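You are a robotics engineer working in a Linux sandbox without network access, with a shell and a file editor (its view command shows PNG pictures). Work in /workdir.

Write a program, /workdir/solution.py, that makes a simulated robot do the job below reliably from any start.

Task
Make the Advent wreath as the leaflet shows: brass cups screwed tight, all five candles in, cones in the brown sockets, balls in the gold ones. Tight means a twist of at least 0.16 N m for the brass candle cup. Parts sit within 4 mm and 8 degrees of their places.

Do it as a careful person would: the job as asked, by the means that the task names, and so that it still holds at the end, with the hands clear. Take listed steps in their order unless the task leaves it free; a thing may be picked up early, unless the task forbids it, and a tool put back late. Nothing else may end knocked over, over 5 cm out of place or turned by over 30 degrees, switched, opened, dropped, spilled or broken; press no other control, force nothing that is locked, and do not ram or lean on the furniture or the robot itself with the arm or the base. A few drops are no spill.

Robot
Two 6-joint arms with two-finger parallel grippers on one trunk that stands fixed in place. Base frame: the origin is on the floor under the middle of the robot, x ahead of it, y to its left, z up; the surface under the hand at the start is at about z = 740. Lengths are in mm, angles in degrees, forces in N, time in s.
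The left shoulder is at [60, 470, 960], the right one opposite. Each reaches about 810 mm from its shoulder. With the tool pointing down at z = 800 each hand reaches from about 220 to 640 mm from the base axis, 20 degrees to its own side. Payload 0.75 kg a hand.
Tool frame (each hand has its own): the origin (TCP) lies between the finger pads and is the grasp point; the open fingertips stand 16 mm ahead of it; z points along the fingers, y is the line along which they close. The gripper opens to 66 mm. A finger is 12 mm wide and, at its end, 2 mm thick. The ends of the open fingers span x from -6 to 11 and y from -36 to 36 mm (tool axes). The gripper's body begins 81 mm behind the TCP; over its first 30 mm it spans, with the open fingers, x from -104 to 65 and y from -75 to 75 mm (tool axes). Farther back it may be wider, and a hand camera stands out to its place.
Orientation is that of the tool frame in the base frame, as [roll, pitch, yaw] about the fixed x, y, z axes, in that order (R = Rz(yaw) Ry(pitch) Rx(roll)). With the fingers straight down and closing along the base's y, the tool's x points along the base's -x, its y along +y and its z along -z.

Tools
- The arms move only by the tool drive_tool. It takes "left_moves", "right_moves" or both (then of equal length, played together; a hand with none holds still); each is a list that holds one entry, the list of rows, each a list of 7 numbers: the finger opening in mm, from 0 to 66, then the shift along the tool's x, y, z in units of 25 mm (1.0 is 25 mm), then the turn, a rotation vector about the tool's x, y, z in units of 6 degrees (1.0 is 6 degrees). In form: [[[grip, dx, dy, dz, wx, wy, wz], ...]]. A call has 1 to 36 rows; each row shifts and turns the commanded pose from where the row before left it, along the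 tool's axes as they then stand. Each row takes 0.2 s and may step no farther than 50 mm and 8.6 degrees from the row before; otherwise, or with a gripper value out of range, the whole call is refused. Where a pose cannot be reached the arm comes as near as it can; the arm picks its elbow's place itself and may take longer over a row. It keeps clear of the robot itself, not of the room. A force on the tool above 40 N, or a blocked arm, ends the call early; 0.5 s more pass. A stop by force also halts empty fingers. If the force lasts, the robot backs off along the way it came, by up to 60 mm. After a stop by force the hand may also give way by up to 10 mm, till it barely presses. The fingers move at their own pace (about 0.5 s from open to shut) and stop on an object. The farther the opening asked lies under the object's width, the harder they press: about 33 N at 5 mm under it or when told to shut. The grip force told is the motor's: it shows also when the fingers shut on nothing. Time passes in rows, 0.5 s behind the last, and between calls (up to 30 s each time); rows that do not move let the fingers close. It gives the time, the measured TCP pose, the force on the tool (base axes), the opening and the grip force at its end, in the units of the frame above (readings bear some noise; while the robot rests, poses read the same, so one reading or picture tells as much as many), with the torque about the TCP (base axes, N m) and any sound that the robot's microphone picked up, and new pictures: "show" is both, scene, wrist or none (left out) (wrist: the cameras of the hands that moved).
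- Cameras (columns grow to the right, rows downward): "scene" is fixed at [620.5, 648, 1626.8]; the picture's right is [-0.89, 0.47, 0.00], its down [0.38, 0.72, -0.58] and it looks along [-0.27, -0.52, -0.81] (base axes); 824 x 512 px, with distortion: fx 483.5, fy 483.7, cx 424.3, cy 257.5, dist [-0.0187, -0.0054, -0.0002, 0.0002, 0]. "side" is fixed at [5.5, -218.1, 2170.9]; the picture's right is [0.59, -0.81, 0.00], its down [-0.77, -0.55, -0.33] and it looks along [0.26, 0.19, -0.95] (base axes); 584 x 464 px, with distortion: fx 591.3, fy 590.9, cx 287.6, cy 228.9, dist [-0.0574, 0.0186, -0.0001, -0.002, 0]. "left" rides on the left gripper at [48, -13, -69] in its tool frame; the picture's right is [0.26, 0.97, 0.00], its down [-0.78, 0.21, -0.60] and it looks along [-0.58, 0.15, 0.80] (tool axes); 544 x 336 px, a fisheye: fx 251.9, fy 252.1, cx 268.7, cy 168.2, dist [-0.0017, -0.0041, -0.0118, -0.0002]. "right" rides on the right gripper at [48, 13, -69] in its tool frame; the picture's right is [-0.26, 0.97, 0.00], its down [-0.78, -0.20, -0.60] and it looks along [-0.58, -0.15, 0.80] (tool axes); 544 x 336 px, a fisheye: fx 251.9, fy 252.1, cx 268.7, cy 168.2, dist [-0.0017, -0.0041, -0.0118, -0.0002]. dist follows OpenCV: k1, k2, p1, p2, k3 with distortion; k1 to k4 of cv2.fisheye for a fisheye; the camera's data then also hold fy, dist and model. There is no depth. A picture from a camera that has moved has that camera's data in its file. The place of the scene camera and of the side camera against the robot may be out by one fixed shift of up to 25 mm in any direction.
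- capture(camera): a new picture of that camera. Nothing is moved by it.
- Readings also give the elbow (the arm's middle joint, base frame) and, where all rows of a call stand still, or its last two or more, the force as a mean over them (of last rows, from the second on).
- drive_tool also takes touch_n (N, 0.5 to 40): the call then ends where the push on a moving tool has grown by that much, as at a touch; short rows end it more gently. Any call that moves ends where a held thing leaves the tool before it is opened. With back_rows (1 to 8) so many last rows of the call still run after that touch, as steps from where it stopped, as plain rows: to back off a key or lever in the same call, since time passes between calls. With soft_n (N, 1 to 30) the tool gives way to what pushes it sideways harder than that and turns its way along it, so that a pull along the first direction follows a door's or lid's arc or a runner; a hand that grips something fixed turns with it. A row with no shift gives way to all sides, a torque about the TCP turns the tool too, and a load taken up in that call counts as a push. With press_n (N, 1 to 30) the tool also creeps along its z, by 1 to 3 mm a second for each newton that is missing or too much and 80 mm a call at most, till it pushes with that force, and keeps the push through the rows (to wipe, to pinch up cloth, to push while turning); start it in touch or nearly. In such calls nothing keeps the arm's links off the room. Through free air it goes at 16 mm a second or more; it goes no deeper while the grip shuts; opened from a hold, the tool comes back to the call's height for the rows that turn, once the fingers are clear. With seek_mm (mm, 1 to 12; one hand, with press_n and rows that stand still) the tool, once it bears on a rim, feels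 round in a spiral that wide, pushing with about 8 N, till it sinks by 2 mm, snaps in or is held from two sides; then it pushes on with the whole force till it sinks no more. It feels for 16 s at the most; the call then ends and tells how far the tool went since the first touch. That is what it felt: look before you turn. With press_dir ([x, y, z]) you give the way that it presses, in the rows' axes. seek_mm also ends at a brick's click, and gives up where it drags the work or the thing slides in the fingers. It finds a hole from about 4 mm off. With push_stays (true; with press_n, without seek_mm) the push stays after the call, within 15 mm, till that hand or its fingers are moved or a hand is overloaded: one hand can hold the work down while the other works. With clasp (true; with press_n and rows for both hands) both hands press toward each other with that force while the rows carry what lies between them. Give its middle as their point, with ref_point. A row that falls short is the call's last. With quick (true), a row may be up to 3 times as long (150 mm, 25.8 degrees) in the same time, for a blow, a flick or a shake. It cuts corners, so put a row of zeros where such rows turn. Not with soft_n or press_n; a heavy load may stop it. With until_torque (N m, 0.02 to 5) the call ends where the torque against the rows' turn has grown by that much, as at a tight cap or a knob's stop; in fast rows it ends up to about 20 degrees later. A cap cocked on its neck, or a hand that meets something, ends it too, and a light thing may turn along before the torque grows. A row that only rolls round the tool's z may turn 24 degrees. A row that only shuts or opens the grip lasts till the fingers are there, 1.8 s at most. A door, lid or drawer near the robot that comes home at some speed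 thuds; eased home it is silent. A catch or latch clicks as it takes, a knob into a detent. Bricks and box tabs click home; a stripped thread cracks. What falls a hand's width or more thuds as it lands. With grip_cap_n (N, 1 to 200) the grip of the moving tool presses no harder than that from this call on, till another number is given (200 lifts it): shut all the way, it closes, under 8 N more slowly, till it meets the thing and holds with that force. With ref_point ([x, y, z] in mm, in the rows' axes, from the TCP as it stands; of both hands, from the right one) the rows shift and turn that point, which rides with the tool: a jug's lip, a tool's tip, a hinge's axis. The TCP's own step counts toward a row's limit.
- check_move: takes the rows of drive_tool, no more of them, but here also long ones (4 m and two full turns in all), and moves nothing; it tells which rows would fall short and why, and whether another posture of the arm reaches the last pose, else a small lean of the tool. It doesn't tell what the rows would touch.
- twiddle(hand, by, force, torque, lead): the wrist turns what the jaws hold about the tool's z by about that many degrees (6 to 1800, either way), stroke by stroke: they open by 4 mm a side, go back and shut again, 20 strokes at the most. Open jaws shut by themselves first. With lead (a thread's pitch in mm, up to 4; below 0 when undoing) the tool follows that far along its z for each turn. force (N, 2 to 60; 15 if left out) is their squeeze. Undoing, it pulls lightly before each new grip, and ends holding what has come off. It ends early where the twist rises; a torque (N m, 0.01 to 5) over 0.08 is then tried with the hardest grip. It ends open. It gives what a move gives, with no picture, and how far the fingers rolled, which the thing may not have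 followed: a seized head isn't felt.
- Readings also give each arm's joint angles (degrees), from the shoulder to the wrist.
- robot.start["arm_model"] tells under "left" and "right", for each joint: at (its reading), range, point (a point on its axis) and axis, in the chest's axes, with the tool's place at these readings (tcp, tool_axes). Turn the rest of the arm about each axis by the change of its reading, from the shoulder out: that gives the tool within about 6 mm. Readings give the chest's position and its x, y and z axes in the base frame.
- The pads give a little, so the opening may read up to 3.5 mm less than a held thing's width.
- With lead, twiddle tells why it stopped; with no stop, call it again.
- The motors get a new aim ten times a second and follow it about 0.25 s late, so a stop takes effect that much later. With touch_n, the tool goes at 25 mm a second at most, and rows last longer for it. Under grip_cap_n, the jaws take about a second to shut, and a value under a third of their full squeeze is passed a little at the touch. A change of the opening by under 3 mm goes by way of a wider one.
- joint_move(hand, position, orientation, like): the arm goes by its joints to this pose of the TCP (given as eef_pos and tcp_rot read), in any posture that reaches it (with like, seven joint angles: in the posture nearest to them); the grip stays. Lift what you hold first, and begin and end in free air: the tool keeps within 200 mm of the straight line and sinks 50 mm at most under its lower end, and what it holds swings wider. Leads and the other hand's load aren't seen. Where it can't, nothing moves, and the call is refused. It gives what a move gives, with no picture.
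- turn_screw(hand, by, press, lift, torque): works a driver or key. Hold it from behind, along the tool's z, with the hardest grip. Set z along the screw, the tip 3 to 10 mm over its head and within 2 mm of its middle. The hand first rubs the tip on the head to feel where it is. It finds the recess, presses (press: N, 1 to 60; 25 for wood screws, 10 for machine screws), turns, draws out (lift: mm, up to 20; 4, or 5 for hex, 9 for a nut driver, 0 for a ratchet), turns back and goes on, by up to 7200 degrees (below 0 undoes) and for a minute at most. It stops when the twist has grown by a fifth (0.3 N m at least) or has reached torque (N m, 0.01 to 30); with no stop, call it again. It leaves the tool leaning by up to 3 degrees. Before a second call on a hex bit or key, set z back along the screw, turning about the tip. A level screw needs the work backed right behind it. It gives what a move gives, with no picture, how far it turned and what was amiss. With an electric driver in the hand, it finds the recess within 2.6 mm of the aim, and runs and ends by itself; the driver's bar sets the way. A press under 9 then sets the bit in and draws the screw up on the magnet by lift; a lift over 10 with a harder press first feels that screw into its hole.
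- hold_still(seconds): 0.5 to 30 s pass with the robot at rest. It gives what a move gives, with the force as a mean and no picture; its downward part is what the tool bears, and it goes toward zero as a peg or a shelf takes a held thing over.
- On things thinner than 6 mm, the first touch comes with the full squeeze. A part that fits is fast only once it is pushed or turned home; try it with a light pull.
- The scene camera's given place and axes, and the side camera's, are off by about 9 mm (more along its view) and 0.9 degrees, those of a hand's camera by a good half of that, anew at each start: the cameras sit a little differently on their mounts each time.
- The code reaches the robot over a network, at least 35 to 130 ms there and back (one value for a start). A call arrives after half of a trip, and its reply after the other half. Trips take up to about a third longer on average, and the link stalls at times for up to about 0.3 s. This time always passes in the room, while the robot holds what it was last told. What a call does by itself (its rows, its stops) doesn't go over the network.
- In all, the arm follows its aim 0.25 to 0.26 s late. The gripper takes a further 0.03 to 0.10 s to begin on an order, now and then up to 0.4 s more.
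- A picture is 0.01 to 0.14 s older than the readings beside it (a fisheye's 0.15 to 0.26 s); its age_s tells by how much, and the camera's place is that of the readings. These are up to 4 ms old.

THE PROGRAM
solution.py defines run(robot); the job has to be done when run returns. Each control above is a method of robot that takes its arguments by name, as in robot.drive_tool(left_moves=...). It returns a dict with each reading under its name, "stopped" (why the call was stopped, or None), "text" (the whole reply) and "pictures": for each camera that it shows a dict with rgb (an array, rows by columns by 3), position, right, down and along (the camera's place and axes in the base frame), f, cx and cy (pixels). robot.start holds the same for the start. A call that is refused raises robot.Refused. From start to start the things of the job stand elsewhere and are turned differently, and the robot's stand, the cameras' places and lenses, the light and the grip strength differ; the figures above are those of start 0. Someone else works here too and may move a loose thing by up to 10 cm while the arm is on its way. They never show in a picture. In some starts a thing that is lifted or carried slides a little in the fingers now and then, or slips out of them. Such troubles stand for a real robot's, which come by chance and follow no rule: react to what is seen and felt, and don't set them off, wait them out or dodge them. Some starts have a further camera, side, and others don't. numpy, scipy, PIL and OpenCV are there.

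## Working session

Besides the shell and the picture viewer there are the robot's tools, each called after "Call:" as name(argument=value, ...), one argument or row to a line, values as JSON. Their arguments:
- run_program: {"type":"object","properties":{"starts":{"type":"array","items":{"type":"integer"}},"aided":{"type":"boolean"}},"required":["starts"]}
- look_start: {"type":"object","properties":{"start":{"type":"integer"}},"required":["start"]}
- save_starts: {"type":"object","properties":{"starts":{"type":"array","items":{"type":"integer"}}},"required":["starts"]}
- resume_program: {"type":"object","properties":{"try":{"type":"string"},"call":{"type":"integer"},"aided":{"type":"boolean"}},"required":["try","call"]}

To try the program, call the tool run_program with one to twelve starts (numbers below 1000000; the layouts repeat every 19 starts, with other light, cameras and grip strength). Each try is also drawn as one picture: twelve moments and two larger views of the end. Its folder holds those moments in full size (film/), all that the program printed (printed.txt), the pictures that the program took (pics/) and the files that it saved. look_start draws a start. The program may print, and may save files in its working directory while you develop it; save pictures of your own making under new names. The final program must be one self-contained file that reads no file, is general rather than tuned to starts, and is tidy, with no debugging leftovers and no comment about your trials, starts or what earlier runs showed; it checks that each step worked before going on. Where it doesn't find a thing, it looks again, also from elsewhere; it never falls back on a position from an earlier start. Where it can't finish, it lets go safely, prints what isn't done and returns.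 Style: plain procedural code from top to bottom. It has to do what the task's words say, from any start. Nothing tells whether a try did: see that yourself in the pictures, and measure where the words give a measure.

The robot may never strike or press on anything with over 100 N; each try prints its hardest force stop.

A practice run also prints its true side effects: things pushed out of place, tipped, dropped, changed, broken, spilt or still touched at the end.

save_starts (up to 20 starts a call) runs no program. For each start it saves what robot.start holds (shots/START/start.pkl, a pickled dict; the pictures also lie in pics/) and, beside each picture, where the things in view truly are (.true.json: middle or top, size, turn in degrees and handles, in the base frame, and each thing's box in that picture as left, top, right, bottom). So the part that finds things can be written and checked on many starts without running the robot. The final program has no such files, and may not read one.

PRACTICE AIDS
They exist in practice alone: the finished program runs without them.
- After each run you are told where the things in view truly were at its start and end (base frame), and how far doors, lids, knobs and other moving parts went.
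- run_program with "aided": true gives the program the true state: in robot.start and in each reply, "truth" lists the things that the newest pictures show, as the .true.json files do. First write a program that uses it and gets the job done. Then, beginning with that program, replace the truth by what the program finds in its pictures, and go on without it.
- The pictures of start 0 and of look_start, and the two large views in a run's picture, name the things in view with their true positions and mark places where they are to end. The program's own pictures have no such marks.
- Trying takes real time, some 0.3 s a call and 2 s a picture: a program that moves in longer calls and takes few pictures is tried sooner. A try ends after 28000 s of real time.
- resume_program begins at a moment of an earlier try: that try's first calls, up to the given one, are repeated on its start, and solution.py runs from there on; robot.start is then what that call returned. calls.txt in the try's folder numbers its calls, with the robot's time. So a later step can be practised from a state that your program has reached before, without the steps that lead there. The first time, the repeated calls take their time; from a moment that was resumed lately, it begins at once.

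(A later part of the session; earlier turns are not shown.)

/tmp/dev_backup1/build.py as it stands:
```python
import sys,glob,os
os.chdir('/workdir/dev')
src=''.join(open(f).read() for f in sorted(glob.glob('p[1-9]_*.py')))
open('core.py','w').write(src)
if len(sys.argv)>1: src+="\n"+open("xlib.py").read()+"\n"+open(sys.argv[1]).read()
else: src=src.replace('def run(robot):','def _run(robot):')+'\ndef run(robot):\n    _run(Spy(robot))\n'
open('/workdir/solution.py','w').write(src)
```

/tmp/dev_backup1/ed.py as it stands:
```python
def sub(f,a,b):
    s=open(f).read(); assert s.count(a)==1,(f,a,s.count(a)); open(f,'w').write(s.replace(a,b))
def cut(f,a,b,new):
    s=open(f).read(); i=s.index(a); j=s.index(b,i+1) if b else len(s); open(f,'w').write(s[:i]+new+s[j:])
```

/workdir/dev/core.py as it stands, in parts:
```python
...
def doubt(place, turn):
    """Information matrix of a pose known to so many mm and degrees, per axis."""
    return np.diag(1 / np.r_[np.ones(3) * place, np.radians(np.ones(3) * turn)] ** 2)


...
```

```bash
    blocks = [(np.linalg.norm(points - view["c"], axis=1).max() + 8, points) for t in things for points in pieces(t)
              if ((points - view["c"]) @ view["R"][:, 2]).min() > 0]
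    for distance, points in sorted(blocks, key=lambda block: -block[0]):
        paint(view, depth, points, distance, grow=2)
    return dict(view, depth=depth)


def part_edges(kind, above=-1.0):
    """The edges of a part from some height up, in a frame that lies at its middle."""
    def edges(eye):
        step = np.linalg.norm(eye) / 90
        eye = eye + MIDDLE[kind] * UP
        P, M = silhouette(SHAPE[kind], eye, step)
        found = [(P, M, COLOUR[kind], 0)]
        if kind == "pillar":
            top = P[:, 2] > 94
            rim, outward = circle(*SHAPE[kind][2], eye, step)
            near = ((eye - rim) * rim)[:, :2].sum(1) > 0
            found = [(P[top], M[top], "wax", 0), (P[~top], M[~top], "any", 0), (rim[near], outward[near], "any", 0)]
        if kind in PICKS:
            P, M = silhouette(STEM, eye, step / 2)
            keep = (P[:, 2] < 21) & ~pierces(SHAPE[kind], eye, P + 3 * UP)
            found.append((P[keep], M[keep], "stem", 1))
        return [(P[P[:, 2] > above] - MIDDLE[kind] * UP, M[P[:, 2] > above], *rest) for P, M, *rest in found]
    return edges


def fit_part(views, thing, prior, off_by, above=-1.0):
    """Fit a part's outline; the result's p and axis are those of a part."""
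    kind = thing["kind"]
    middle = thing["p"] + MIDDLE[kind] * thing["axis"]
    scale = max(v["f"] / np.linalg.norm(v["c"] - middle) for v in views)
    spans = np.clip(np.round(off_by * scale * np.array([1.3, 0.8, 0.45, 0.25, 0.15])), 3, 40)
    found = fit(views, part_edges(kind, above), middle, axes_along(thing["axis"]), prior, spans,
                slack=max(1.0, scale * (1.2 if kind == "cone" else 0.35)))
    found["axis"] = found["R"][:, 2]
    found["p"] = found["p"] - MIDDLE[kind] * found["axis"]
    return found


def fit_resting(views, thing, off_by):
    """Fit a part that rests about where it is thought to be."""
    kind, above = thing["kind"], -1.0
    if thing["place"] is not None:
        prior, above = doubt([off_by, off_by, 2.0], 3.0), MOUTH[kind] - SEAT[kind] - 10 * (kind == "cup")
    elif not standing(thing):
        prior = doubt([off_by, off_by, 4.0], 10.0)
    else:
        prior, above = doubt([off_by, off_by, 1.0], 0.7), 30.0 if kind == "candle" else -1.0
    return fit_part(views, thing, prior, off_by, above)


# ---------------------------------------------------------------- surveying the table

def colour_at(views, material, groups):
    """A material's mean strength at each group of points; a picture counts where it shows all of them."""
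    total, weight = 0.0, 0.15
    for view in views:
        uv = project(view, groups)
        seen = sample(view["free"], uv).min(1) * (300 / np.linalg.norm(groups[:, 0] - view["c"], axis=1)) ** 2
        total, weight = total + seen * sample(view["maps"][material], uv).mean(1), weight + seen
    return total / weight


def votes(views, kind, feet, axis):
    """How much the pictures look as if a part were at each of these spots."""
    total, weight = np.zeros(len(feet)), np.full(len(feet), 0.15)
    for view in views:
        inside, outside = [], []
        for z, r in BLOBS[kind]:
            centre = feet + z * axis
            sight = unit(centre - view["c"])
            side = unit(np.cross(sight, axis))
            rise = np.cross(side, sight)
            inside += [centre + 0.6 * r * d for d in (side, -side, rise, -rise)]
            outside += [centre + (r + 7) * d for d in (side, -side)]
            if z == BLOBS[kind][-1][0]:
                outside.append(centre + (r + 14) * rise)
            if z == BLOBS[kind][0][0] and kind != "candle":
                outside.append(centre - (r + 14) * rise)
        uv = project(view, np.stack(inside + outside, 1))
        value, n = sample(view["maps"][COLOUR[kind]], uv), len(inside)
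        seen = sample(view["free"], uv[:, :n]).min(1) * (300 / np.linalg.norm(feet - view["c"], axis=1)) ** 2
        total += seen * (value[:, :n].mean(1) - value[:, n:].mean(1))
        weight += seen
    return total / weight


def box_distance(name, points):
    """How far points are from a wooden holder: sideways, and above it."""
    p, R = WORLD["boxes"][name]
    local = (points - p) @ R
    return (np.abs(local[:, :2]) - np.array(BOXES[name][:2]) / 2).max(1), local[:, 2] - BOXES[name][2]


def ground_under(points):
    """The height above the table of what a part would rest on at these points."""
    height = 20.0 * (np.abs(np.linalg.norm((points - WORLD["ring"][0])[:, :2], axis=1) - RING_RADIUS) < 32)
    for name in WORLD["boxes"]:
        height[box_distance(name, points)[0] < 0] = BOXES[name][2]
    return height


def tilted(heading, tilt):
    return rot_z(np.radians(heading)) @ rot_y(np.radians(tilt)) @ UP


def nearest_views(views, thing):
    """The three closest pictures that show a part clear of the fingers."""
    points = [thing["p"] + z * thing["axis"] + r * d for z, r in BLOBS[thing["kind"]] for d in (*np.eye(3), *-np.eye(3))]
    return sorted(views, key=lambda v: np.linalg.norm(v["c"] - thing["p"])
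                  + 1e3 * (1 - sample(v["free"], project(v, points)[None]).mean()))[:3]


def turn_to_stem(views, thing, tilt):
    """Swing a lying pick about its middle till its stem is where the pictures show one."""
    middle = thing["p"] + MIDDLE[thing["kind"]] * thing["axis"]
    axes = np.array([tilted(heading, t) for heading in range(0, 360, 4) for t in (tilt, tilt + 25)])
    stems = middle + axes[:, None] * (np.arange(4.0, 21, 4) - MIDDLE[thing["kind"]])[:, None]
    thing["axis"] = axes[np.argmax(colour_at(views, "stem", stems))]
    thing["p"] = middle - MIDDLE[thing["kind"]] * thing["axis"]


def candidates(views, kind, tilt, most):
    """The likeliest poses of a kind of part that rests at this tilt, each checked by its outline."""
    X, Y = np.meshgrid(np.arange(PLATFORM_EDGE + 10, 800, 5.0), np.arange(-740.0, 700, 5.0))
    middles = np.stack([X.ravel(), Y.ravel(), np.full(X.size, TABLE)], -1)
    ground = ground_under(middles)
    if kind == "candle" and tilt == 0:
        ground[ground == BOXES["rack"][2]] = RACK_FLOOR
    sine, cosine = np.sin(np.radians(tilt)), np.cos(np.radians(tilt))
    middles[:, 2] += ground + (SLICES[kind] @ [sine, -cosine]).max() + MIDDLE[kind] * cosine
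    middles = middles[leaflet_distance(middles) > 5]
    strength = np.concatenate([colour_at(views, COLOUR[kind], m[:, None]) for m in np.array_split(middles, 3)])
    middles = middles[np.argsort(-strength)[:max(1, min(4000, np.sum(strength > 0.3)))]]
    axes = [tilted(heading, tilt) for heading in range(0, 360, 20 if tilt % 180 else 360)]
    score = np.array([votes(views, kind, middles - MIDDLE[kind] * axis, axis) for axis in axes])
    found = []
    while len(found) < most and score.max() > 0.12:
        i, j = np.unravel_index(np.argmax(score), score.shape)
        score[:, np.linalg.norm(middles - middles[j], axis=1) < 34] = 0
        guesses = [new_part(kind, middles[j] - MIDDLE[kind] * axes[i], axes[i])]
        near = nearest_views(views, guesses[0])
        if tilt % 180 and kind in PICKS:
            guesses[0].update({key: fit_resting(near, guesses[0], 6)[key] for key in ("p", "axis")})
            turn_to_stem(near, guesses[0], tilt)
        elif tilt % 180:
            length = SHAPE[kind][-1][1]
            guesses.append(new_part(kind, guesses[0]["p"] + length * axes[i], axes[(i + 9) % 18]))
        outline = max((fit_resting(near, guess, 7) for guess in guesses), key=lambda f: f["share"])
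        found.append(dict(new_part(kind, outline["p"], outline["axis"] if tilt else UP),
                          share=outline["share"] * (0.8 if tilt else 1)))
    return found


def likelihood(views, thing):
    return thing["share"] * votes(views, thing["kind"], thing["p"][None], thing["axis"])[0]


def explain(views, thing):
    """Add a part to the known ones and wipe it from the pictures' colour maps."""
    WORLD["things"].append(thing)
    for view in views:
        for points in pieces(thing):
            if ((points - view["c"]) @ view["R"][:, 2]).min() > 0:
                paint(view, view["maps"][COLOUR[thing["kind"]]], points, 0, grow=1)


def list_parts(views):
    """Find all parts anew: first those on the ring, then the loose ones, likeliest first."""
    before, WORLD["things"] = WORLD["things"], [t for t in WORLD["things"] if t["place"] is not None]
    seated = []
    for kind, places in BELONGS.items():
        for place in places:
            known = mounted(kind).get(place)
            thing = known or new_part(kind, spot(place, SEAT[kind]), place=place)
            outline = fit_resting([with_depth(v, thing) for v in nearest_views(views, thing)], thing, 3)
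            thing["share"] = outline["share"]
            DEBUG('seated?', kind, place, known is not None, outline, likelihood(views, thing))
            if (known and kind == "cup" and known["home"]) or likelihood(views, thing) > (0.08 if known else 0.3):
                seated.append(thing)
    WORLD["things"] = []
    for thing in seated:
        explain(views, thing)
    missing = {kind: len(places) - len(mounted(kind)) for kind, places in BELONGS.items()}
    found = [c for kind, n in missing.items() if n for tilt in TILTS[kind] for c in candidates(views, kind, tilt, n + 4)]
    while found:
        scores = [likelihood(views, c) for c in found]
        thing = found.pop(int(np.argmax(scores)))
        if max(scores) < 0.08:
            break
        DEBUG('part', thing['kind'], thing['p'], thing['axis'], thing['share'], max(scores))
        explain(views, thing)
        missing[thing["kind"]] -= 1
        found = [c for c in found if missing[c["kind"]]]


def find_boxes(views):
    """Place the candle rack and the pick block by their redder wood."""
    xs, ys = np.arange(100.0, 800, 5), np.arange(-740.0, 700, 5)
    layers = [top_view(view, "timber", xs, ys, TABLE + 28) for view in views]
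    timber = sum(colour for colour, _ in layers) / (sum(seen for _, seen in layers) + 0.1)
    around = np.stack([*np.meshgrid(np.arange(-32, 33) * 5.0, np.arange(-32, 33) * 5.0, indexing="ij")], -1)
    table = np.stack(np.meshgrid(xs, ys, [TABLE], indexing="ij"), -1).reshape(-1, 3)
    for name, (length, width, _) in BOXES.items():
        best = []
        for yaw in np.radians(np.arange(0, 180, 3)):
            gap = (np.abs(around @ rot_z(yaw)[:2, :2]) - [length / 2, width / 2]).max(-1)
            inside, border = gap < 0, (gap > 0) & (gap < 20)
            score = cv2.filter2D(timber, -1, np.float32(inside / inside.sum() - border / border.sum()),
                                 borderType=cv2.BORDER_CONSTANT)
            best.append((score.max(), yaw, int(score.argmax())))
        score, yaw, i = max(best)
        DEBUG('box', name, table[i], np.degrees(yaw), score)
        if score > 0.15:
            WORLD["boxes"][name] = table[i], rot_z(yaw)
            timber[box_distance(name, table)[0].reshape(timber.shape) < 15] = 0


def leaflet_distance(points):
    """How far points are from the leaflet, a tent card whose frame lies amid its front foot."""
    p, R = WORLD["leaflet"]
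    x, y, z = np.moveaxis((points - p) @ R, -1, 0)
    depth = LEAFLET_HEIGHT * np.tan(LEAFLET_LEAN)
    face = (np.abs(x - depth) - depth) * np.cos(LEAFLET_LEAN) + z * np.sin(LEAFLET_LEAN)
    gaps = np.array([np.maximum(face, z - LEAFLET_HEIGHT), np.abs(y) - LEAFLET_WIDTH / 2])
    return np.where(gaps.min(0) > 0, np.hypot(*gaps), gaps.max(0))


def find_leaflet(views):
    """Place the leaflet where white card meets the table along its foot and both its sides."""
    slope, half = np.array([np.sin(LEAFLET_LEAN), 0, np.cos(LEAFLET_LEAN)]), LEAFLET_WIDTH / 2
    across = np.array([0.0, 1.0, 0.0])
    rim = [(y * across, -slope) for y in np.linspace(-190, 190, 12)]
    rim += [(s * half * across + h * slope, s * across) for s in (1, -1) for h in (10, 25, 40, 55, 70)]
    P, out = (np.array(x) for x in zip(*rim))
    X, Y = np.meshgrid(np.arange(480.0, 760, 6), np.arange(-300.0, 240, 10))
    feet = np.stack([X.ravel(), Y.ravel(), np.full(X.size, TABLE)], -1)
    best = []
    for yaw in np.radians(np.arange(-21, 22, 3)):
        score = np.zeros(len(feet))
        for view in views:
            uv = [project(view, feet[:, None] + (P + d * out) @ rot_z(yaw).T) for d in (-6, 8)]
            white = [sample(view["maps"]["card"], u) for u in uv]
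            score += ((white[0] - white[1]) * sample(view["free"], uv[0]) * sample(view["free"], uv[1])).sum(1)
        best.append((score.max(), yaw, int(score.argmax())))
    score, yaw, i = max(best)
    WORLD["leaflet"] = feet[i], rot_z(yaw)
    DEBUG('leaflet', feet[i], np.degrees(yaw), score)


def find_ring(views):
    """Place the ring by these pictures, wherever it is now."""
    views = [with_depth(view) for view in views]
    found = fit(views, ring_edges, *WORLD["ring"], doubt([10, 10, 2], [1, 1, 4]), (12, 8, 5, 3, 3))
    if found["share"] < 0.55:
        found = max(filter(None, map(search_ring, views)), key=lambda f: f["count"], default=None)
    if found is None:
        raise Trouble("the ring was not found")
    DEBUG('find ring', found, np.degrees(to_vector(found['R'])))
    set_ring(found["p"], found["R"])


def survey():
    """Look over the whole table with both hands, from somewhat different places each time."""
    dx, dy, turn = ((0, 0, 0), (-30, 35, 25), (15, -35, -25))[WORLD["surveys"] % 3]
    WORLD["surveys"] += 1
    views, of_ring = [], []
    for hand in sorted(SIDE, key=parked):
        s = SIDE[hand]
        for x, y, yaw, pitch in ((310, 70, -30, -8), (290, 210, -20, -10), (450, 270, 0, 0), (460, 450, 0, 0),
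                                 (290, 460, 0, -15), (270, 380, -60, -15)):
            travel(hand, np.array([x + dx, s * (y + dy), 1000.0]), pointing(s * (yaw + turn), pitch), OPEN)
            views.append(look(hand))
            DEBUG('survey', views[-1])
        of_ring += views[-6:-4]
        park(hand)
    find_ring(of_ring)
    find_leaflet([view for k, view in enumerate(views) if k % 6 < 4])
    find_boxes(views)
    list_parts(views)
    DEBUG('surveyed', views[-1])
E
cat > p6_plan.py <<'E'


# ---------------------------------------------------------------- keeping clear

PLATFORM_EDGE, PLATFORM_TOP = 181.0, 835.0
WALL_FROM_RING = 620.0
CRUISE = TABLE + 150
# Sections of a finger: tool z, least and greatest tool x, inner and outer face beyond the pad.
FINGER_SECTIONS = [(16, -2, 9, 0, 2), (5, -6, 12, 0.5, 7), (-8, -11, 15, 1, 13), (-22, -17, 19, 2, 19),
                   (-36, -22, 24, 3, 25), (-50, -28, 28, 4, 28), (-65, -26, 22, 4, 26)]
FINGER_BALLS = np.array([(x, y, z, 1) for z, x0, x1, *faces in FINGER_SECTIONS for y in faces
                         for x in np.linspace(x0, x1, int((x1 - x0) / 14) + 2)], float)
BODY_BALLS = np.array([(x, y, -85, 13) for x in (-16, 10) for y in np.linspace(-65, 65, 9)]
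                      + [(x, y, -117, 21) for x in (-100, -72) for y in (-10, 10)]
                      + [(-45, 0, -122, 16), (-8, 0, -118, 30), (0, 0, -160, 42), (0, 0, -200, 40)], float)


def arm_balls(hand, q, width, held=None):
    """Balls (x, y, z, radius) that cover the hand, what it holds and the forearm."""
    p, R, joints, _ = chain(hand, q + ARM[hand]["offset"])
    side = -13 * SIDE[hand]
    finger = FINGER_BALLS + [0, width / 2, 0, 0]
    balls = [finger, finger * [1, -1, 1, 1], BODY_BALLS, [(55, side, -83, 13), (35, side, -90, 12)]]
    if held:
        balls.append([(*(held["p"] + max(z, 0.7 * r) * held["axis"]), r) for r, z in SLICES[held["kind"]]])
    balls = np.concatenate(balls)
    balls[:, :3] = p + balls[:, :3] @ R.T
    forearm = [(*(joints[3] + s * (joints[2] - joints[3])), 42) for s in (0.2, 0.4, 0.6, 0.8, 1.0)]
    return np.vstack([balls, forearm])


def posts(ignore=None):
    """The ring and the parts, as upright cylinders (x, y, radius, top)."""
    rows = [(*spot(k, 0)[:2], 7.5, TABLE + SOCKET_TOP) for k in range(12) if k % 3 < 2]
    rows += [(*spot(k, 0)[:2], 36, TABLE + 21) for k in range(12)] + [(*spot(CENTRE, 0)[:2], 31, TABLE + 23)]
    for thing in WORLD["things"]:
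        if thing is not ignore:
            lean, widest = np.hypot(*thing["axis"][:2]), 0
            for r, z in SLICES[thing["kind"]][::-1]:
                x, y, z = thing["p"] + z * thing["axis"]
                if r > widest or not standing(thing):
                    rows.append((x, y, r, z + r * lean))
                widest = max(widest, r)
    return np.array(rows)


def clearance_gauge(hand, width, ignore=None, held=None, other_too=False):
    """A function of the joint angles: the least gap between this arm and everything else."""
    cylinders, other = posts(ignore), ARM[OTHER[hand]]
    beside = arm_balls(OTHER[hand], other["q"], other["width"])[::2]

    def clearance(q):
        balls = arm_balls(hand, q, width, held)
        P, r = balls[:, :3], balls[:, 3]
        out = cdist(P[:, :2], cylinders[:, :2]) - cylinders[:, 2]
        over = P[:, 2:] - cylinders[:, 3]
        gaps = [np.where((out > 0) & (over > 0), np.sqrt(out ** 2 + over ** 2), np.maximum(out, over)).min(1),
                np.maximum(P[:, 0] - PLATFORM_EDGE, P[:, 2] - PLATFORM_TOP), P[:, 2] - TABLE + 8,
                P[:, 1] - WORLD["wall"], leaflet_distance(P)]
        gaps += [np.maximum(*box_distance(name, P)) + 3 for name in WORLD["boxes"]]
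        if other_too:
            gaps.append((cdist(P, beside[:, :3]) - beside[:, 3]).min(1) - 10)
        return (np.min(gaps, 0) - r).min()
    return clearance


def upward(hand, q, height):
    """Joint angles straight up to a tool height, drawing in where the arm gets too short."""
    p, R = forward(hand, q + ARM[hand]["offset"])
    path = [q]
    for z in np.linspace(p[2], height, int(max(0, height - p[2] + 20) / 25) + 1)[1:]:
        p[2] = z
        for _ in range(12):
            q = joints_for(hand, p, R)
            if q is not None and np.abs(q - path[-1]).max() < 0.5:
                path.append(q)
                break
            p = p - 5 * radial(path[-1][0])
        else:
            break
    return path


def travel(hand, p, R, grip=None):
    """Go up, across and down to a pose, by the lowest way that keeps clear of everything."""
    arm = ARM[hand]
    goal = joints_for(hand, p, R)
    if goal is None:
        raise Trouble("the %s hand cannot reach %s" % (hand, np.round(p)))
    clearance = clearance_gauge(hand, max(arm["width"], grip or 0), held=arm["held"], other_too=True)
    leaving, arriving = min(clearance(arm["q"]), 14) - 4, min(clearance(goal), 14) - 4
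    lowest = CRUISE if not arm["held"] and np.linalg.norm((p - arm["p"])[:2]) > 70 else 0
    ways = []
    for height in np.arange(max(p[2], arm["p"][2], lowest), 1160, 25):
        up, down = upward(hand, arm["q"], height), upward(hand, goal, height)[::-1]
        ends = min([clearance(q) - leaving for q in up] + [clearance(q) - arriving for q in down])
        for drawn_in in (0, 1, 2):
            middle = (up[-1] + down[0]) / 2 + drawn_in * np.radians([0, -12, 14, 0, 0, 0])
            across = between(hand, up[-1], middle) + between(hand, middle, down[0]) if drawn_in else \
                between(hand, up[-1], down[0])
            margin = min([ends] + [clearance(q) - 20 for q in [up[-1]] + across])
            ways.append((margin, up[1:] + across + down[1:]))
            if margin >= 0:
                break
        if margin >= 0:
            break
    margin, path = max(ways, key=lambda way: way[0])
    if margin < 0: DEBUG('   tight way', margin, leaving, arriving)
    if margin < -12:
        raise Trouble("the %s hand has no clear way to %s" % (hand, np.round(p)))
    stopped = follow(hand, path, grip)
    if stopped:
        raise Trouble("the %s hand was stopped: %s" % (hand, stopped))


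def parked(hand):
    return bool(np.linalg.norm(ARM[hand]["p"] - parking(hand)[0]) < 30)


def park(hand):
    if not parked(hand):
        travel(hand, *parking(hand))


# ---------------------------------------------------------------- choosing grasps

# Where the pads meet a part (height on its axis, and how far ahead of the tool's origin), and its width there.
GRIP = {"cup": (26.0, 8.0, 28.0), "pillar": (80.0, 2.0, 50.0), "cone": (40.0, 4.0, 31.0), "ball": (48.0, 2.0, 38.0),
        "candle": (90.0, 9.0, 17.0)}
# Angles between tool and part at which the hand's camera sees the part's foot, the best first.
ANGLES = {"cup": (0, 12, 24), "pillar": (0, 10, 20), "cone": (20, 30, 40), "ball": (20, 30, 40), "candle": (10, 0, 20)}
LYING_ANGLES = (40, 50, 60, 70, 80, 90)


def opening(kind):
    return min(OPEN, GRIP[kind][2] + 22)


def grip_point(thing, R):
    height, ahead, _ = GRIP[thing["kind"]]
    return thing["p"] + height * thing["axis"] - ahead * R[:, 2]


def hover_point(thing, R):
    """The point back along the tool where the fingertips are clear of a part."""
    kind = thing["kind"]
    over = SHAPE[kind][-1][1] - GRIP[kind][0] if standing(thing) else GRIP[kind][2] / 2
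    return grip_point(thing, R) - (over + 38 - GRIP[kind][1]) * R[:, 2]


def best_pose(hand, thing, attitudes, ignore):
    """Of these tool attitudes the one that best comes to a part and lifts it: (merit, attitude), or None."""
    clearance = clearance_gauge(hand, opening(thing["kind"]), ignore)
    options = []
    for R in attitudes:
        p, hover = grip_point(thing, R), hover_point(thing, R)
        postures = [joints_for(hand, point, R) for point in (p, (p + hover) / 2, hover, p + 50 * UP)]
        if any(q is None or q[4] < np.radians(18) or np.abs(q[[3, 5]]).max() > np.radians(162) for q in postures):
            continue
        stretch = max(0, 42 - np.degrees(postures[0][2]), 32 - np.degrees(postures[3][2]))
        gap = min(clearance(q) for q in postures)
        if gap > 2:
            options.append((min(gap, 12) - abs(np.degrees(postures[0][5])) / 50 - stretch / 3, R))
    return max(options, key=lambda option: option[0], default=None)


def choose_grasp(hand, thing, angle, ignore):
    """The best attitude of the tool at this angle to a part: (merit, attitude), or None."""
    x, y, z = thing["axis"]
    if standing(thing):
        attitudes = [pointing(bearing(hand, thing["p"]) + turn, angle) for turn in range(-150, 151, 15)]
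    else:
        pitch = angle - np.degrees(np.arccos(z))
        attitudes = [pointing(np.degrees(np.arctan2(y, x)), pitch)] * bool(abs(pitch) < 50)
    return best_pose(hand, thing, attitudes, ignore)


def choose_seating(hand, kind, place, angle, ignore=None):
    return choose_grasp(hand, new_part(kind, spot(place, SEAT[kind])), angle, ignore)


def best_route(things, places):
    """The best way to take one of these parts to one of these places: (hand, part, angle, place), or None."""
    routes, seatings = [], {}
    for thing in things:
        kind = thing["kind"]
        for hand in SIDE:
            for rank, angle in enumerate(ANGLES[kind] if standing(thing) else LYING_ANGLES):
                grasp = choose_grasp(hand, thing, angle, thing)
                for place in places if grasp else ():
                    key = hand, angle, place, thing["place"]
                    if key not in seatings:
                        seatings[key] = choose_seating(hand, kind, place, angle, thing)
                    if seatings[key]:
                        merits = grasp[0], seatings[key][0]
                        routes.append((min(merits) + 0.3 * max(merits) - 0.7 * rank - 2 * thing.get("misses", 0),
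                                       (hand, thing, angle, place)))
    DEBUG('routes', len(routes), [(round(float(m), 1), r[0], r[2], r[3]) for m, r in sorted(routes, key=lambda r: -r[0])[:2]])
    return max(routes, key=lambda route: route[0])[1] if routes else None
E
cat > p7_skills.py <<'E'


# ---------------------------------------------------------------- picking up and putting in

# Sideways offsets (mm) for one try after another at a hole that the part does not enter.
SEARCH = [(0, 0), (0, 0), (-1, 0), (1, 0), (0, 1), (0, -1), (0, 0), (-1.5, 1), (-1.5, -1), (1.5, 1), (1.5, -1), (-2.5, 0)]


def locate(hand, thing, off_by):
    """Look at a part from close by and correct its pose."""
    view = look(hand)
    found = fit_resting([with_depth(view, thing)], thing, off_by)
    DEBUG(hand, 'locate', thing['kind'], view, found, thing['p'], found['axis'])
    if found["share"] < 0.45 or found["count"] < 20:
        raise Trouble("a %s is not where it was thought to be" % thing["kind"])
    thing.update(p=found["p"], axis=found["axis"])


def measure_held(hand, view, fresh=False):
    """See how the part lies in the fingers; unless the grip is fresh, only a clear slide changes that."""
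    held, (p, R) = ARM[hand]["held"], view["tool"]
    thing, axes = held_part(hand, view["tool"]), np.kron(np.eye(2), R)
    fits = []
    for slide, swing in ((1.5, 3.0) if fresh else (0.1, 0.15), (7.0, 10.0)):
        lean = swing if held["kind"] in PICKS else min(swing, 1.0)
        prior = axes @ doubt([slide, min(slide, 1.0), slide], [lean, swing, lean]) @ axes.T
        fits.append(fit_part([view], thing, prior, max(2.0, 1.3 * slide)))
    found = fits[fits[1]["count"] > 1.15 * fits[0]["count"] + 5]
    before = held["p"]
    if fresh or found is fits[1]:
        held.update(p=R.T @ (found["p"] - p), axis=R.T @ found["axis"])
    DEBUG(hand, 'held', held['kind'], view, found, [f['count'] for f in fits], 'SLID' * (found is fits[1]), before, held['p'], held['axis'], ARM[hand]['width'])
    if ARM[hand]["width"] < GRIP[held["kind"]][2] / 4:
        ARM[hand]["held"] = None
        raise Trouble("a part slipped out of the %s hand" % hand)


def reach_to(hand, thing, R):
    """Bring the open fingers round a part, aiming by the hand's camera."""
    travel(hand, hover_point(thing, R), R, opening(thing["kind"]))
    locate(hand, thing, 7)
    if np.linalg.norm(hover_point(thing, R) - ARM[hand]["p"]) > 5:
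        move(hand, hover_point(thing, R), R, step=15)
    move(hand, grip_point(thing, R) - 3 * R[:, 2], R, step=15)
    locate(hand, thing, 2.5)
    if np.linalg.norm(grip_point(thing, R) - ARM[hand]["p"]) > 14:
        raise Trouble("the fingers did not get round a %s" % thing["kind"])
    settle(hand, np.zeros(3), grip_point(thing, R), across=1.2, height=2.0)


def pick_up(hand, thing, angle):
    arm, kind = ARM[hand], thing["kind"]
    height, _, width = GRIP[kind]
    park(OTHER[hand])
    DEBUG('pick', hand, kind, thing['p'], thing['place'], angle)
    reach_to(hand, thing, choose_grasp(hand, thing, angle, thing)[1])
    p, R = here(hand)
    drive(hand, [arm["q"]], 0, rest=3)
    DEBUG('   gripped', arm['width'], arm['squeeze'])
    if abs(arm["width"] - width) > 6:
        raise Trouble("the fingers did not close well on a %s" % kind)
    axis = unit(R.T @ thing["axis"] * [1, kind in PICKS, 1])
    middle = R.T @ (thing["p"] + height * thing["axis"] - p) * [1, 0, 1]
    arm["held"] = {"kind": kind, "p": middle - height * axis, "axis": axis, "angle": angle, "from": (p, R)}
    forget(thing)
    move(hand, p + 45 * UP, R, step=12)
    measure_held(hand, look(hand), fresh=True)


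def upright(hand, foot, R):
    """The tool pose near this attitude that holds the part upright with its foot at this point."""
    held = ARM[hand]["held"]
    for _ in range(2):
        R = from_vector(np.cross(R @ held["axis"], UP)) @ R
    return foot - R @ held["p"], R


def see_ring(view, off_by=4.0):
    """Fit the ring in this picture; returns its pose as this posture of the arm sees it."""
    found = fit([with_depth(view)], ring_edges, *WORLD["ring"], doubt([off_by, off_by, 1.5], [0.4, 0.4, off_by / 3]),
                (3 * off_by, 8, 5, 3))
    DEBUG(view['hand'], 'ring', view, found, np.degrees(to_vector(found['R'])))
    if found["share"] < 0.5 or found["count"] < 25:
        return None
    set_ring(found["p"], found["R"])
    return found["p"], found["R"]


def look_for_ring(hand):
    """Find the ring again from high above."""
    centre = WORLD["ring"][0]
    yaw = bearing(hand, centre)
    reach = min(np.linalg.norm((centre - shoulder(hand))[:2]) - 130, 470)
    travel(hand, np.r_[(shoulder(hand) + reach * radial(np.radians(yaw)))[:2], 1020], pointing(yaw, -8))
    find_ring([look(hand)])


def aim_at(hand, place):
    """Look at the held part and the ring; returns the middle of the place's mouth, or None."""
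    view = look(hand)
    measure_held(hand, view)
    ring = see_ring(view)
    if ring:
        return ring[0] + ring[1] @ (MOUTH[ARM[hand]["held"]["kind"]] * UP + (0 if place == CENTRE else PLACES[place]))


def line_up(hand, place):
    """Bring the held part upright just above a place; returns the tool's attitude."""
    held = ARM[hand]["held"]
    for _ in range(3):
        seating = choose_seating(hand, held["kind"], place, held["angle"])
        if seating is None:
            break
        travel(hand, *upright(hand, spot(place, MOUTH[held["kind"]] + 30), seating[1]))
        mouth = aim_at(hand, place)
        if mouth is not None:
            move(hand, *upright(hand, mouth + 8 * UP, seating[1]), step=10)
            return seating[1]
        look_for_ring(hand)
    raise Trouble("the %s could not be lined up with its place" % held["kind"])


def lower(hand, mouth, depth):
    """Lower the held part in short steps till it meets something; returns how deep it got."""
    foot, reached = ARM[hand]["held"]["p"], -3.0
    while reached < depth + 4:
        aim = reached + 8
        nudge(hand, foot, mouth - aim * UP, step=3)
        reached = mouth[2] - tip_at(hand, foot)[2]
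        DEBUG('   lower', aim, tip_at(hand, foot) - mouth, ARM[hand]['wrench'][:3], ARM[hand]['width'], SOUNDS())
        if reached < aim - 2.5:
            break
    return reached


def let_go(hand, thing):
    """Open the fingers and draw back from a part."""
    arm = ARM[hand]
    arm["held"] = None
    WORLD["things"].append(thing)
    drive(hand, [arm["q"]], rest=1)
    set_grip(hand, opening(thing["kind"]) - 4)
    p, R = here(hand)
    move(hand, p + hover_point(thing, R) - grip_point(thing, R), R, step=15)


def put_in(hand, place, for_good):
    """Set the held part into a place, push it home if it is to stay there, and check that it sits."""
    held = ARM[hand]["held"]
    kind = held["kind"]
    depth = 5.5 if kind == "cup" else MOUTH[kind] - SEAT[kind]
    DEBUG('place', hand, kind, place, for_good)
    for k, offset in enumerate(SEARCH):
        if k % 6 == 0:
            R = line_up(hand, place)
        mouth = aim_at(hand, place)
        if mouth is None:
            R = line_up(hand, place)
            continue
        if np.linalg.norm(np.cross(ARM[hand]["R"] @ held["axis"], UP)) > np.radians(3):
            move(hand, *upright(hand, mouth + 6 * UP, R), step=10)
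        mouth = mouth + rot_z(ARM[hand]["q"][0]) @ [*offset, 0]
        settle(hand, held["p"], mouth + 3 * UP, across=0.7)
        reached = lower(hand, mouth, depth)
        DEBUG('try', kind, k, reached)
        if reached > 0.6 * depth:
            break
        nudge(hand, held["p"], mouth + 5 * UP)
    else:
        raise Trouble("the %s did not go into its place" % kind)
    if for_good and kind != "cup":
        for push in (5, 8):
            nudge(hand, held["p"], mouth - (reached + push) * UP, step=3)
            DEBUG('   push', push, tip_at(hand, held["p"]) - mouth, ARM[hand]['wrench'][:3], ARM[hand]['width'], SOUNDS())
        measure_held(hand, look(hand))
    thing = new_part(kind, spot(place, SEAT[kind] + 3 * (kind == "cup")), place=place)
    let_go(hand, thing)
    view = look(hand)
    see_ring(view)
    found = fit_resting([with_depth(view, thing)], thing, 2.5)
    off, lean = found["p"] - spot(place, SEAT[kind]), np.degrees(np.arccos(found["axis"][2]))
    DEBUG('placed', kind, view, found, off, lean, TRUTH(thing['p']))
    if found["share"] < 0.35 or np.linalg.norm(off) > 8 or lean > 8:
        raise Trouble("the %s does not sit right" % kind)
    thing["home"] = for_good and kind != "cup"


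def free_hand(hand):
    """After trouble: put what the hand holds back where it was taken, open the fingers and rise."""
    arm = ARM[hand]
    if arm["held"]:
        p, R = arm["held"]["from"]
        move(hand, arm["p"] + 20 * UP, arm["R"], step=10)
        travel(hand, p + 45 * UP, R)
        move(hand, p, R, step=8)
        let_go(hand, held_part(hand))
    elif not parked(hand):
        drive(hand, [arm["q"]], max(arm["grip"], arm["width"] + 14), rest=1)
        follow(hand, upward(hand, arm["q"], arm["p"][2] + 70)[1:])
    anchor(hand)


# ---------------------------------------------------------------- screwing the cups tight

SCREWER = "right"
# The twist to reach (N m), with room above the 0.16 asked, and the least that counts.
TWIST_AIM, TWIST_LEAST = 0.23, 0.18
ROLLS = np.arange(-160, 161, 10)


def free_sweep(point, ignore=None):
    """The longest range (degrees) through which the wrist can roll above a stud at this point."""
    R = pointing(bearing(SCREWER, point))
    q, above = (joints_for(SCREWER, np.r_[point[:2], TABLE + z], R) for z in (56, 110))
    if q is None or above is None or q[2] < np.radians(36):
        return 0, 0
    clearance = clearance_gauge(SCREWER, 42, ignore)
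    blocked = [-1] + [k for k, a in enumerate(ROLLS) if clearance(np.r_[q[:5], np.radians(a)]) < 8] + [len(ROLLS)]
    first, last = max(zip(blocked, blocked[1:]), key=lambda pair: pair[1] - pair[0])
    return (ROLLS[first + 1], ROLLS[last - 1]) if last - first > 2 else (0, 0)


def turn_ring(degrees):
    """Turn the ring anticlockwise about its centre, with the fingers spread in its dish."""
    hand, arm = SCREWER, ARM[SCREWER]
    park(OTHER[hand])
    for pitch in (0, 3, 6, 9):
        R = pointing(bearing(hand, spot(CENTRE, 0)), pitch) @ rot_z(np.radians(degrees / 2))
        q = joints_for(hand, spot(CENTRE, 80), R)
        if q is not None and q[2] > np.radians(31):
            break
    travel(hand, spot(CENTRE, 75), R, 22)
    if not see_ring(look(hand)):
        raise Trouble("the ring is not where it was")
    inside = spot(CENTRE, 30 + pitch / 3)
    move(hand, inside + 2 * UP, R, step=12)
    settle(hand, np.zeros(3), inside, across=1.2)
    drive(hand, [arm["q"]], 56, rest=3)
    DEBUG('spread', arm['width'], arm['squeeze'], arm['p'] - inside)
    stopped = roll(hand, -degrees, 6)
    DEBUG('turned', degrees, arm['width'], arm['wrench'], arm['p'] - inside)
    set_grip(hand, 22)
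    move(hand, arm["p"] + 60 * UP, arm["R"], step=15)
    set_ring(WORLD["ring"][0], rot_z(np.radians(degrees)) @ WORLD["ring"][1])
    if stopped or not see_ring(look(hand), 8):
        look_for_ring(hand)


def bring_round(studs):
    """One of these studs that the wrist can work on from straight above; the ring is turned if there is none."""
    def workable(degrees):
        centre, turn = spot(CENTRE, 0), rot_z(np.radians(degrees))
        points = {k: centre + turn @ (spot(k, 0) - centre) for k in studs}
        margin = 8 * radial(np.radians(bearing(SCREWER, centre))) * bool(degrees)
        return [k for k, point in points.items()
                if np.ptp(free_sweep(point + margin, mounted("cup").get(k))) >= (220 if degrees else 160)]

    if not workable(0):
        turn_ring(max(range(-180, 181, 15), key=lambda degrees: (len(workable(degrees)), -abs(degrees))))
    if not workable(0):
        raise Trouble("no stud is within reach")
    return workable(0)[0]


def tighten(hand, idle):
    """Turn on in small steps while pressing down; returns the twist reached beyond the wrist's own friction."""
    arm, twists = ARM[hand], []
    nudge(hand, np.zeros(3), arm["p"] - 2.5 * UP)
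    while len(twists) < 8 and (len(twists) < 3 or np.mean(twists[-3:]) < TWIST_AIM):
        roll(hand, 2.5, 3)
        twists.append(arm["wrench"][5] - idle)
    DEBUG('   twists', np.array(twists), idle, arm['wrench'])
    return np.mean(twists[-3:])


def screw_tight(cup):
    """Turn a cup home in strokes of the wrist and measure its twist."""
    hand, arm = SCREWER, ARM[SCREWER]
    low, high = free_sweep(cup["p"], cup)
    R = pointing(bearing(hand, cup["p"]))
    now = np.degrees(arm["q"][5]) if np.linalg.norm(arm["p"] - cup["p"]) < 150 else 0
    reach_to(hand, cup, R @ rot_z(np.radians(np.clip(now, low, high))))
    turned, idle = 0, 0.1
    while turned < 2000:
        set_grip(hand, 40)
        roll(hand, low - np.degrees(arm["q"][5]), 23)
        set_grip(hand, 0)
        if abs(arm["width"] - GRIP["cup"][2]) > 4:
            raise Trouble("the fingers did not close well on a cup")
        stopped = roll(hand, high - low - 15, 12 if turned < 500 else 9, until_torque=0.12)
        turned += max(60, np.degrees(arm["q"][5]) - low)
        DEBUG('stroke', turned, arm['p'] - cup['p'], arm['wrench'], arm['width'], stopped and stopped[:60])
        if not stopped:
            idle = np.clip(arm["wrench"][5], 0.07, 0.12)
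        elif tighten(hand, idle) >= TWIST_LEAST:
            forget(cup)
            let_go(hand, cup)
            view = look(hand)
            see_ring(view, 8)
            DEBUG('tight', TRUTH(cup['p']))
            cup["home"] = True
            return
    raise Trouble("a cup does not get tight")
E
cat > p8_run.py <<'E'


# ---------------------------------------------------------------- the job

STEPS = ("cup", "pillar", "cone", "ball", "candle")
NAMES = {"cup": "brass cups screwed tight", "pillar": "pillar candle in the dish", "cone": "cones in the brown sockets",
         "ball": "balls in the gold sockets", "candle": "red candles in the cups"}


def unfinished(kind):
    parts = mounted(kind)
    return [k for k in BELONGS[kind] if k not in parts or not parts[k]["home"]]


def carry(route, for_good=True):
    hand, thing, angle, place = route
    pick_up(hand, thing, angle)
    put_in(hand, place, for_good)


def next_cup():
    stud = bring_round(unfinished("cup"))
    if stud not in mounted("cup"):
        route = best_route([t for t in WORLD["things"] if t["kind"] == "cup" and t["place"] is None], [stud])
        if route is None:
            raise Trouble("no loose cup is within reach")
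        carry(route)
    screw_tight(mounted("cup")[stud])


def next_part(kind):
    """Fill the place farthest from the loose parts; if no hand reaches both, pass a part on by way of a nearer place."""
    parts, todo = mounted(kind), unfinished(kind)
    loose = [t for t in WORLD["things"] if t["kind"] == kind and t["place"] is None]
    waiting = [parts[k] for k in todo if k in parts]
    supplier = shoulder("left" if kind in PICKS else "right")
    empty = sorted((k for k in todo if k not in parts), key=lambda k: -np.linalg.norm(spot(k, 0) - supplier))
    route = best_route(waiting, empty[:1] or todo[:1]) or best_route(loose, empty[:1])
    if route:
        return carry(route)
    stages = [k for k in empty[1:] if best_route([new_part(kind, spot(k, SEAT[kind]), place=k)], empty[:1])]
    route = best_route(loose, stages)
    if route:
        return carry(route, for_good=False)
    route = best_route(loose, empty) or (best_route(list(parts.values()), empty) if loose else None)
    if route is None:
        raise Trouble("no loose %s is within reach" % kind)
    carry(route)


def turn_ring_back():
    degrees = np.degrees(to_vector(WORLD["ring at first"] @ WORLD["ring"][1].T)[2])
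    if abs(degrees) > 8:
        turn_ring(degrees)


def recover(trouble):
    """Free the hands and look at everything again."""
    print("Trouble:", trouble)
    DEBUG('TROUBLE', trouble)
    for hand in SIDE:
        free_hand(hand)
    survey()


def do_step(kind):
    """Work on one step of the leaflet till it is done, looking again after each trouble."""
    trouble = None
    for _ in range(24):
        try:
            if trouble:
                recover(trouble)
                trouble = None
            if not unfinished(kind):
                if kind == "cup":
                    turn_ring_back()
                return True
            next_cup() if kind == "cup" else next_part(kind)
        except Trouble as error:
            trouble = error
            WORLD["troubles"] += 1
            if WORLD["troubles"] > 6:
                break
    print("Giving up:", trouble)
    return False


def run(robot):
    begin(robot)
    try:
        calibrate()
        WORLD.update({"ring at first": WORLD["ring"][1], "wall": WORLD["ring"][0][1] - WALL_FROM_RING, "troubles": 0})
        survey()
        for kind in STEPS:
            if not do_step(kind):
                break
        for hand in SIDE:
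            free_hand(hand)
            park(hand)
    except Trouble as trouble:
        print("Trouble:", trouble)
    DEBUG('END')
    for kind in STEPS:
        if unfinished(kind):
            print("Not done: %s (%d missing)" % (NAMES[kind], len(unfinished(kind))))
E
cat >> p9_debug.py <<'E'

def SOUNDS():
    return [l for l in WORLD['robot'].last['text'].split('\n') if 'sound' in l or 'heard' in l or 'click' in l] or ''
def TRUTH(p, r=25):
    return [(t['name'][:6], t['centre'], t['yaw'], t['tilt'], t['foot_top_z']) for t in WORLD['robot'].truth or [] if np.linalg.norm((np.array(t['centre']) - p)[:2]) < r or 'ring' in t['name']]
E
python3 build.py; cat > s1.py <<'E'
from c1 import *
import time
def D(*a):
    if a[0] in ('part','box','leaflet'): print('  ',*[np.round(x,2) if isinstance(x,(float,np.floating)) else x for x in a])
core.DEBUG=D
for run in sys.argv[1:]:
    s=int(run.split('start')[1])%19; T=truth(s); print(run)
    vs=[getview(run,i) for i in surveys(run)]; WORLD.update(things=[],boxes={}); vs=[place_camera(v) for v in vs]
    t=time.time(); find_leaflet(vs); find_boxes(vs); t1=time.time(); list_parts(vs); print('time',t1-t,time.time()-t1,[ (t['kind'],t['place']) for t in WORLD['things'] if t['place'] is not None])
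    print('miss',[(t['name'][:9],t['centre']) for t in T if 'ring' not in t['name'] and min(np.linalg.norm((u['p']+30*u['axis'])[:2]-t['centre'][:2]) for u in WORLD['things'])>12])
E
python3 s1.py 011_start0 007_start5
```

```text
011_start0
   leaflet [606.  20. 740.] 3.0 56.8
   box rack [ 480. -325.  740.] 90.0 0.47
   box block [350. 330. 740.] 0.0 0.59
   part candle [ 482.62 -238.5   745.9 ] [0. 0. 1.] 0.95 0.83
   part candle [ 483.44 -293.47  745.52] [0. 0. 1.] 0.91 0.83
   part candle [ 484.12 -349.09  745.48] [0. 0. 1.] 0.9 0.83
   part cup [ 280.99 -502.51  739.77] [0. 0. 1.] 0.9 0.82
   part candle [ 485.3  -405.64  745.26] [0. 0. 1.] 0.91 0.78
   part cup [ 406.35 -284.82  739.97] [0. 0. 1.] 0.83 0.77
   part ball [469.24 219.61 740.23] [0. 0. 1.] 0.79 0.74
   part cone [266.02 459.35 740.3 ] [0. 0. 1.] 0.86 0.74
   part ball [489.71 511.3  740.13] [0. 0. 1.] 0.79 0.74
   part cone [428.25 461.25 740.76] [0. 0. 1.] 0.75 0.69
   part ball [569.68 417.86 740.33] [0. 0. 1.] 0.72 0.64
   part ball [584.81 323.07 740.08] [0. 0. 1.] 0.68 0.55
   part cone [350.51 249.49 740.23] [0. 0. 1.] 0.61 0.54
   part cup [ 635.81 -256.54  739.92] [0. 0. 1.] 0.61 0.49
   part cone [224.63 222.34 740.41] [0. 0. 1.] 0.56 0.48
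   part pillar [ 379.7  -416.23  738.52] [0. 0. 1.] 0.86 0.42
   part cup [ 213.33 -313.2   739.66] [0. 0. 1.] 0.43 0.3
time 4.055233001708984 17.841358423233032 []
miss []
007_start5
   leaflet [ 660. -160.  740.] 3.0 52.21
   box rack [ 520. -405.  740.] 90.0 0.4
   box block [400. 230. 740.] 0.0 0.36
   part candle [ 522.58 -322.    745.68] [0. 0. 1.] 0.94 0.83
   part candle [ 521.4  -377.49  746.1 ] [0. 0. 1.] 0.9 0.79
   part ball [449.84 329.1  739.93] [0. 0. 1.] 0.86 0.77
   part candle [ 524.81 -432.38  746.15] [0. 0. 1.] 0.87 0.75
   part cone [324.08 329.23 740.46] [0. 0. 1.] 0.91 0.71
   part cone [518.67 344.36 740.75] [0. 0. 1.] 0.85 0.67
   part cup [ 415.97 -332.32  739.85] [0. 0. 1.] 0.75 0.66
   part ball [609.4  261.2  739.87] [0. 0. 1.] 0.76 0.64
   part cone [335.4  390.43 740.49] [0. 0. 1.] 0.88 0.63
   part cup [ 401.63 -598.66  739.87] [0. 0. 1.] 0.66 0.59
   part candle [ 530.3  -490.42  745.65] [0. 0. 1.] 0.67 0.57
   part cup [ 614.42 -488.84  739.82] [0. 0. 1.] 0.67 0.54
   part cone [377.54 108.28 740.3 ] [0. 0. 1.] 0.65 0.48
   part cup [ 312.3  -317.73  739.78] [0. 0. 1.] 0.55 0.47
   part ball [599.3  151.84 739.97] [0. 0. 1.] 0.63 0.47
   part ball [309.67 165.03 761.1 ] [ 0.08 -0.99 -0.07] 0.48 0.43
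   part pillar [ 290.75 -606.61  739.87] [0. 0. 1.] 0.67 0.29
time 4.301267147064209 21.728605031967163 []
miss []
```

```bash
cd /workdir/dev; python3 - <<'E'
from ed import *
sub('p5_things.py','''for heading in range(0, 360, 4) for t in (tilt, tilt + 25)])''','''for heading in range(0, 360, 4)])''')
sub('p5_things.py','''doubt([off_by, off_by, 4.0], 10.0)''','''doubt([off_by, off_by, 3.0], [3.0, 3.0, 10.0])''')
E
python3 build.py; python3 -m pyflakes core.py 2>&1 | head
```

```text
python3.13: No module named pyflakes
```

Call:
run_program(
  starts=[0,3],
  aided=true,
)

```text
start 0: the program crashed; ended at 114 s after 97 calls; force stops 0; side effects: none; picture: runs/012_start0/film.png
truly, at the start (base frame, mm): fir wreath ring middle [392.0, 12.0, 759.0], turned -179.0 degrees; red candle middle [483.0, -238.0, 821.0], turned -89.0 degrees; pine cone pick middle [226.0, 222.0, 775.0], turned 143.0 degrees; gold ball pick middle [571.0, 417.0, 774.0], turned 174.0 degrees; red candle middle [484.0, -294.0, 821.0], turned -89.0 degrees; pine cone pick middle [267.0, 460.0, 775.0], turned 140.0 degrees; gold ball pick middle [470.0, 220.0, 773.0], turned 137.0 degrees; red candle middle [485.0, -350.0, 821.0], turned -89.0 degrees; pine cone pick middle [430.0, 461.0, 775.0], turned 76.0 degrees; gold ball pick middle [491.0, 511.0, 774.0], turned 16.0 degrees; red candle middle [485.0, -406.0, 821.0], turned -89.0 degrees; pine cone pick middle [351.0, 249.0, 775.0], turned -166.0 degrees; gold ball pick middle [586.0, 323.0, 774.0], turned 10.0 degrees; white pillar candle middle [379.0, -416.0, 790.0], turned 177.0 degrees; brass candle cup middle [407.0, -284.0, 758.0], turned 174.0 degrees; brass candle cup middle [213.0, -312.0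, 758.0], turned 160.0 degrees
truly, at the end (base frame, mm): fir wreath ring middle [392.0, 12.0, 759.0], turned -179.0 degrees; red candle middle [483.0, -238.0, 821.0], turned -89.0 degrees; pine cone pick middle [226.0, 222.0, 775.0], turned 143.0 degrees; gold ball pick middle [571.0, 417.0, 774.0], turned 174.0 degrees; red candle middle [484.0, -294.0, 821.0], turned -89.0 degrees; pine cone pick middle [267.0, 460.0, 775.0], turned 140.0 degrees; gold ball pick middle [470.0, 220.0, 773.0], turned 137.0 degrees; red candle middle [485.0, -350.0, 821.0], turned -89.0 degrees; pine cone pick middle [430.0, 461.0, 775.0], turned 76.0 degrees; gold ball pick middle [491.0, 511.0, 774.0], turned 16.0 degrees; red candle middle [485.0, -406.0, 821.0], turned -89.0 degrees; pine cone pick middle [351.0, 249.0, 775.0], turned -166.0 degrees; gold ball pick middle [586.0, 323.0, 774.0], turned 10.0 degrees; white pillar candle middle [379.0, -416.0, 790.0], turned 177.0 degrees; brass candle cup middle [407.0, -284.0, 758.0], turned 174.0 degrees; brass candle cup middle [213.0, -312.0, 758.0], turned 160.0 degrees
Traceback (most recent call last):
  File "solution.py", line 1742, in run
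    _run(Spy(robot))
    ~~~~^^^^^^^^^^^^
  File "solution.py", line 1674, in _run
    survey()
    ~~~~~~^^
  File "solution.py", line 1078, in survey
    list_parts(views)
    ~~~~~~~~~~^^^^^^^
  File "solution.py", line 983, in list_parts
    found = [c for kind, n in missing.items() if n for tilt in TILTS[kind] for c in candidates(views, kind, tilt, n + 4)]
                                                                                    ~~~~~~~~~~^^^^^^^^^^^^^^^^^^^^^^^^^^
  File "solution.py", line 943, in candidates
    turn_to_stem(near, guesses[0], tilt)
    ~~~~~~~~~~~~^^^^^^^^^^^^^^^^^^^^^^^^
  File "solution.py", line 915, in turn_to_stem
    axes = np.array([tilted(heading, t) for heading in range(0, 360, 4)])
                                     ^
NameError: name 't' is not defined

start 3: the program crashed; ended at 121 s after 97 calls; force stops 0; side effects: none; picture: runs/012_start3/film.png
truly, at the start (base frame, mm): fir wreath ring middle [426.0, -67.0, 759.0], turned -91.0 degrees; red candle middle [522.0, -272.0, 821.0], turned -88.0 degrees; pine cone pick middle [656.0, 313.0, 775.0], turned -60.0 degrees; gold ball pick middle [568.0, 160.0, 774.0], turned -44.0 degrees; red candle middle [523.0, -328.0, 821.0], turned -88.0 degrees; pine cone pick middle [464.0, 143.0, 775.0], turned 12.0 degrees; gold ball pick middle [293.0, 160.0, 773.0], turned -133.0 degrees; red candle middle [525.0, -384.0, 821.0], turned -88.0 degrees; pine cone pick middle [296.0, 450.0, 775.0], turned -17.0 degrees; gold ball pick middle [682.0, 238.0, 774.0], turned 5.0 degrees; red candle middle [527.0, -440.0, 821.0], turned -88.0 degrees; pine cone pick middle [578.0, 302.0, 775.0], turned -41.0 degrees; gold ball pick middle [275.0, 385.0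, 774.0], turned 180.0 degrees; white pillar candle middle [610.0, -386.0, 790.0], turned 49.0 degrees; brass candle cup middle [347.0, -437.0, 758.0], turned -7.0 degrees; brass candle cup middle [417.0, -362.0, 758.0], turned -137.0 degrees
truly, at the end (base frame, mm): fir wreath ring middle [426.0, -67.0, 759.0], turned -91.0 degrees; red candle middle [522.0, -272.0, 821.0], turned -88.0 degrees; pine cone pick middle [656.0, 313.0, 775.0], turned -60.0 degrees; gold ball pick middle [568.0, 160.0, 774.0], turned -44.0 degrees; red candle middle [523.0, -328.0, 821.0], turned -88.0 degrees; pine cone pick middle [464.0, 143.0, 775.0], turned 12.0 degrees; gold ball pick middle [293.0, 160.0, 773.0], turned -133.0 degrees; red candle middle [525.0, -384.0, 821.0], turned -88.0 degrees; pine cone pick middle [296.0, 450.0, 775.0], turned -17.0 degrees; gold ball pick middle [682.0, 238.0, 774.0], turned 5.0 degrees; red candle middle [527.0, -440.0, 821.0], turned -88.0 degrees; pine cone pick middle [578.0, 302.0, 775.0], turned -41.0 degrees; gold ball pick middle [275.0, 385.0, 774.0], turned 180.0 degrees; white pillar candle middle [610.0, -386.0, 790.0], turned 49.0 degrees; brass candle cup middle [347.0, -437.0, 758.0], turned -7.0 degrees; brass candle cup middle [417.0, -362.0, 758.0], turned -137.0 degrees
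Traceback (most recent call last):
  File "solution.py", line 1742, in run
    _run(Spy(robot))
    ~~~~^^^^^^^^^^^^
  File "solution.py", line 1674, in _run
    survey()
    ~~~~~~^^
  File "solution.py", line 1078, in survey
    list_parts(views)
    ~~~~~~~~~~^^^^^^^
  File "solution.py", line 983, in list_parts
    found = [c for kind, n in missing.items() if n for tilt in TILTS[kind] for c in candidates(views, kind, tilt, n + 4)]
                                                                                    ~~~~~~~~~~^^^^^^^^^^^^^^^^^^^^^^^^^^
  File "solution.py", line 943, in candidates
    turn_to_stem(near, guesses[0], tilt)
    ~~~~~~~~~~~~^^^^^^^^^^^^^^^^^^^^^^^^
  File "solution.py", line 915, in turn_to_stem
    axes = np.array([tilted(heading, t) for heading in range(0, 360, 4)])
                                     ^
NameError: name 't' is not defined
```

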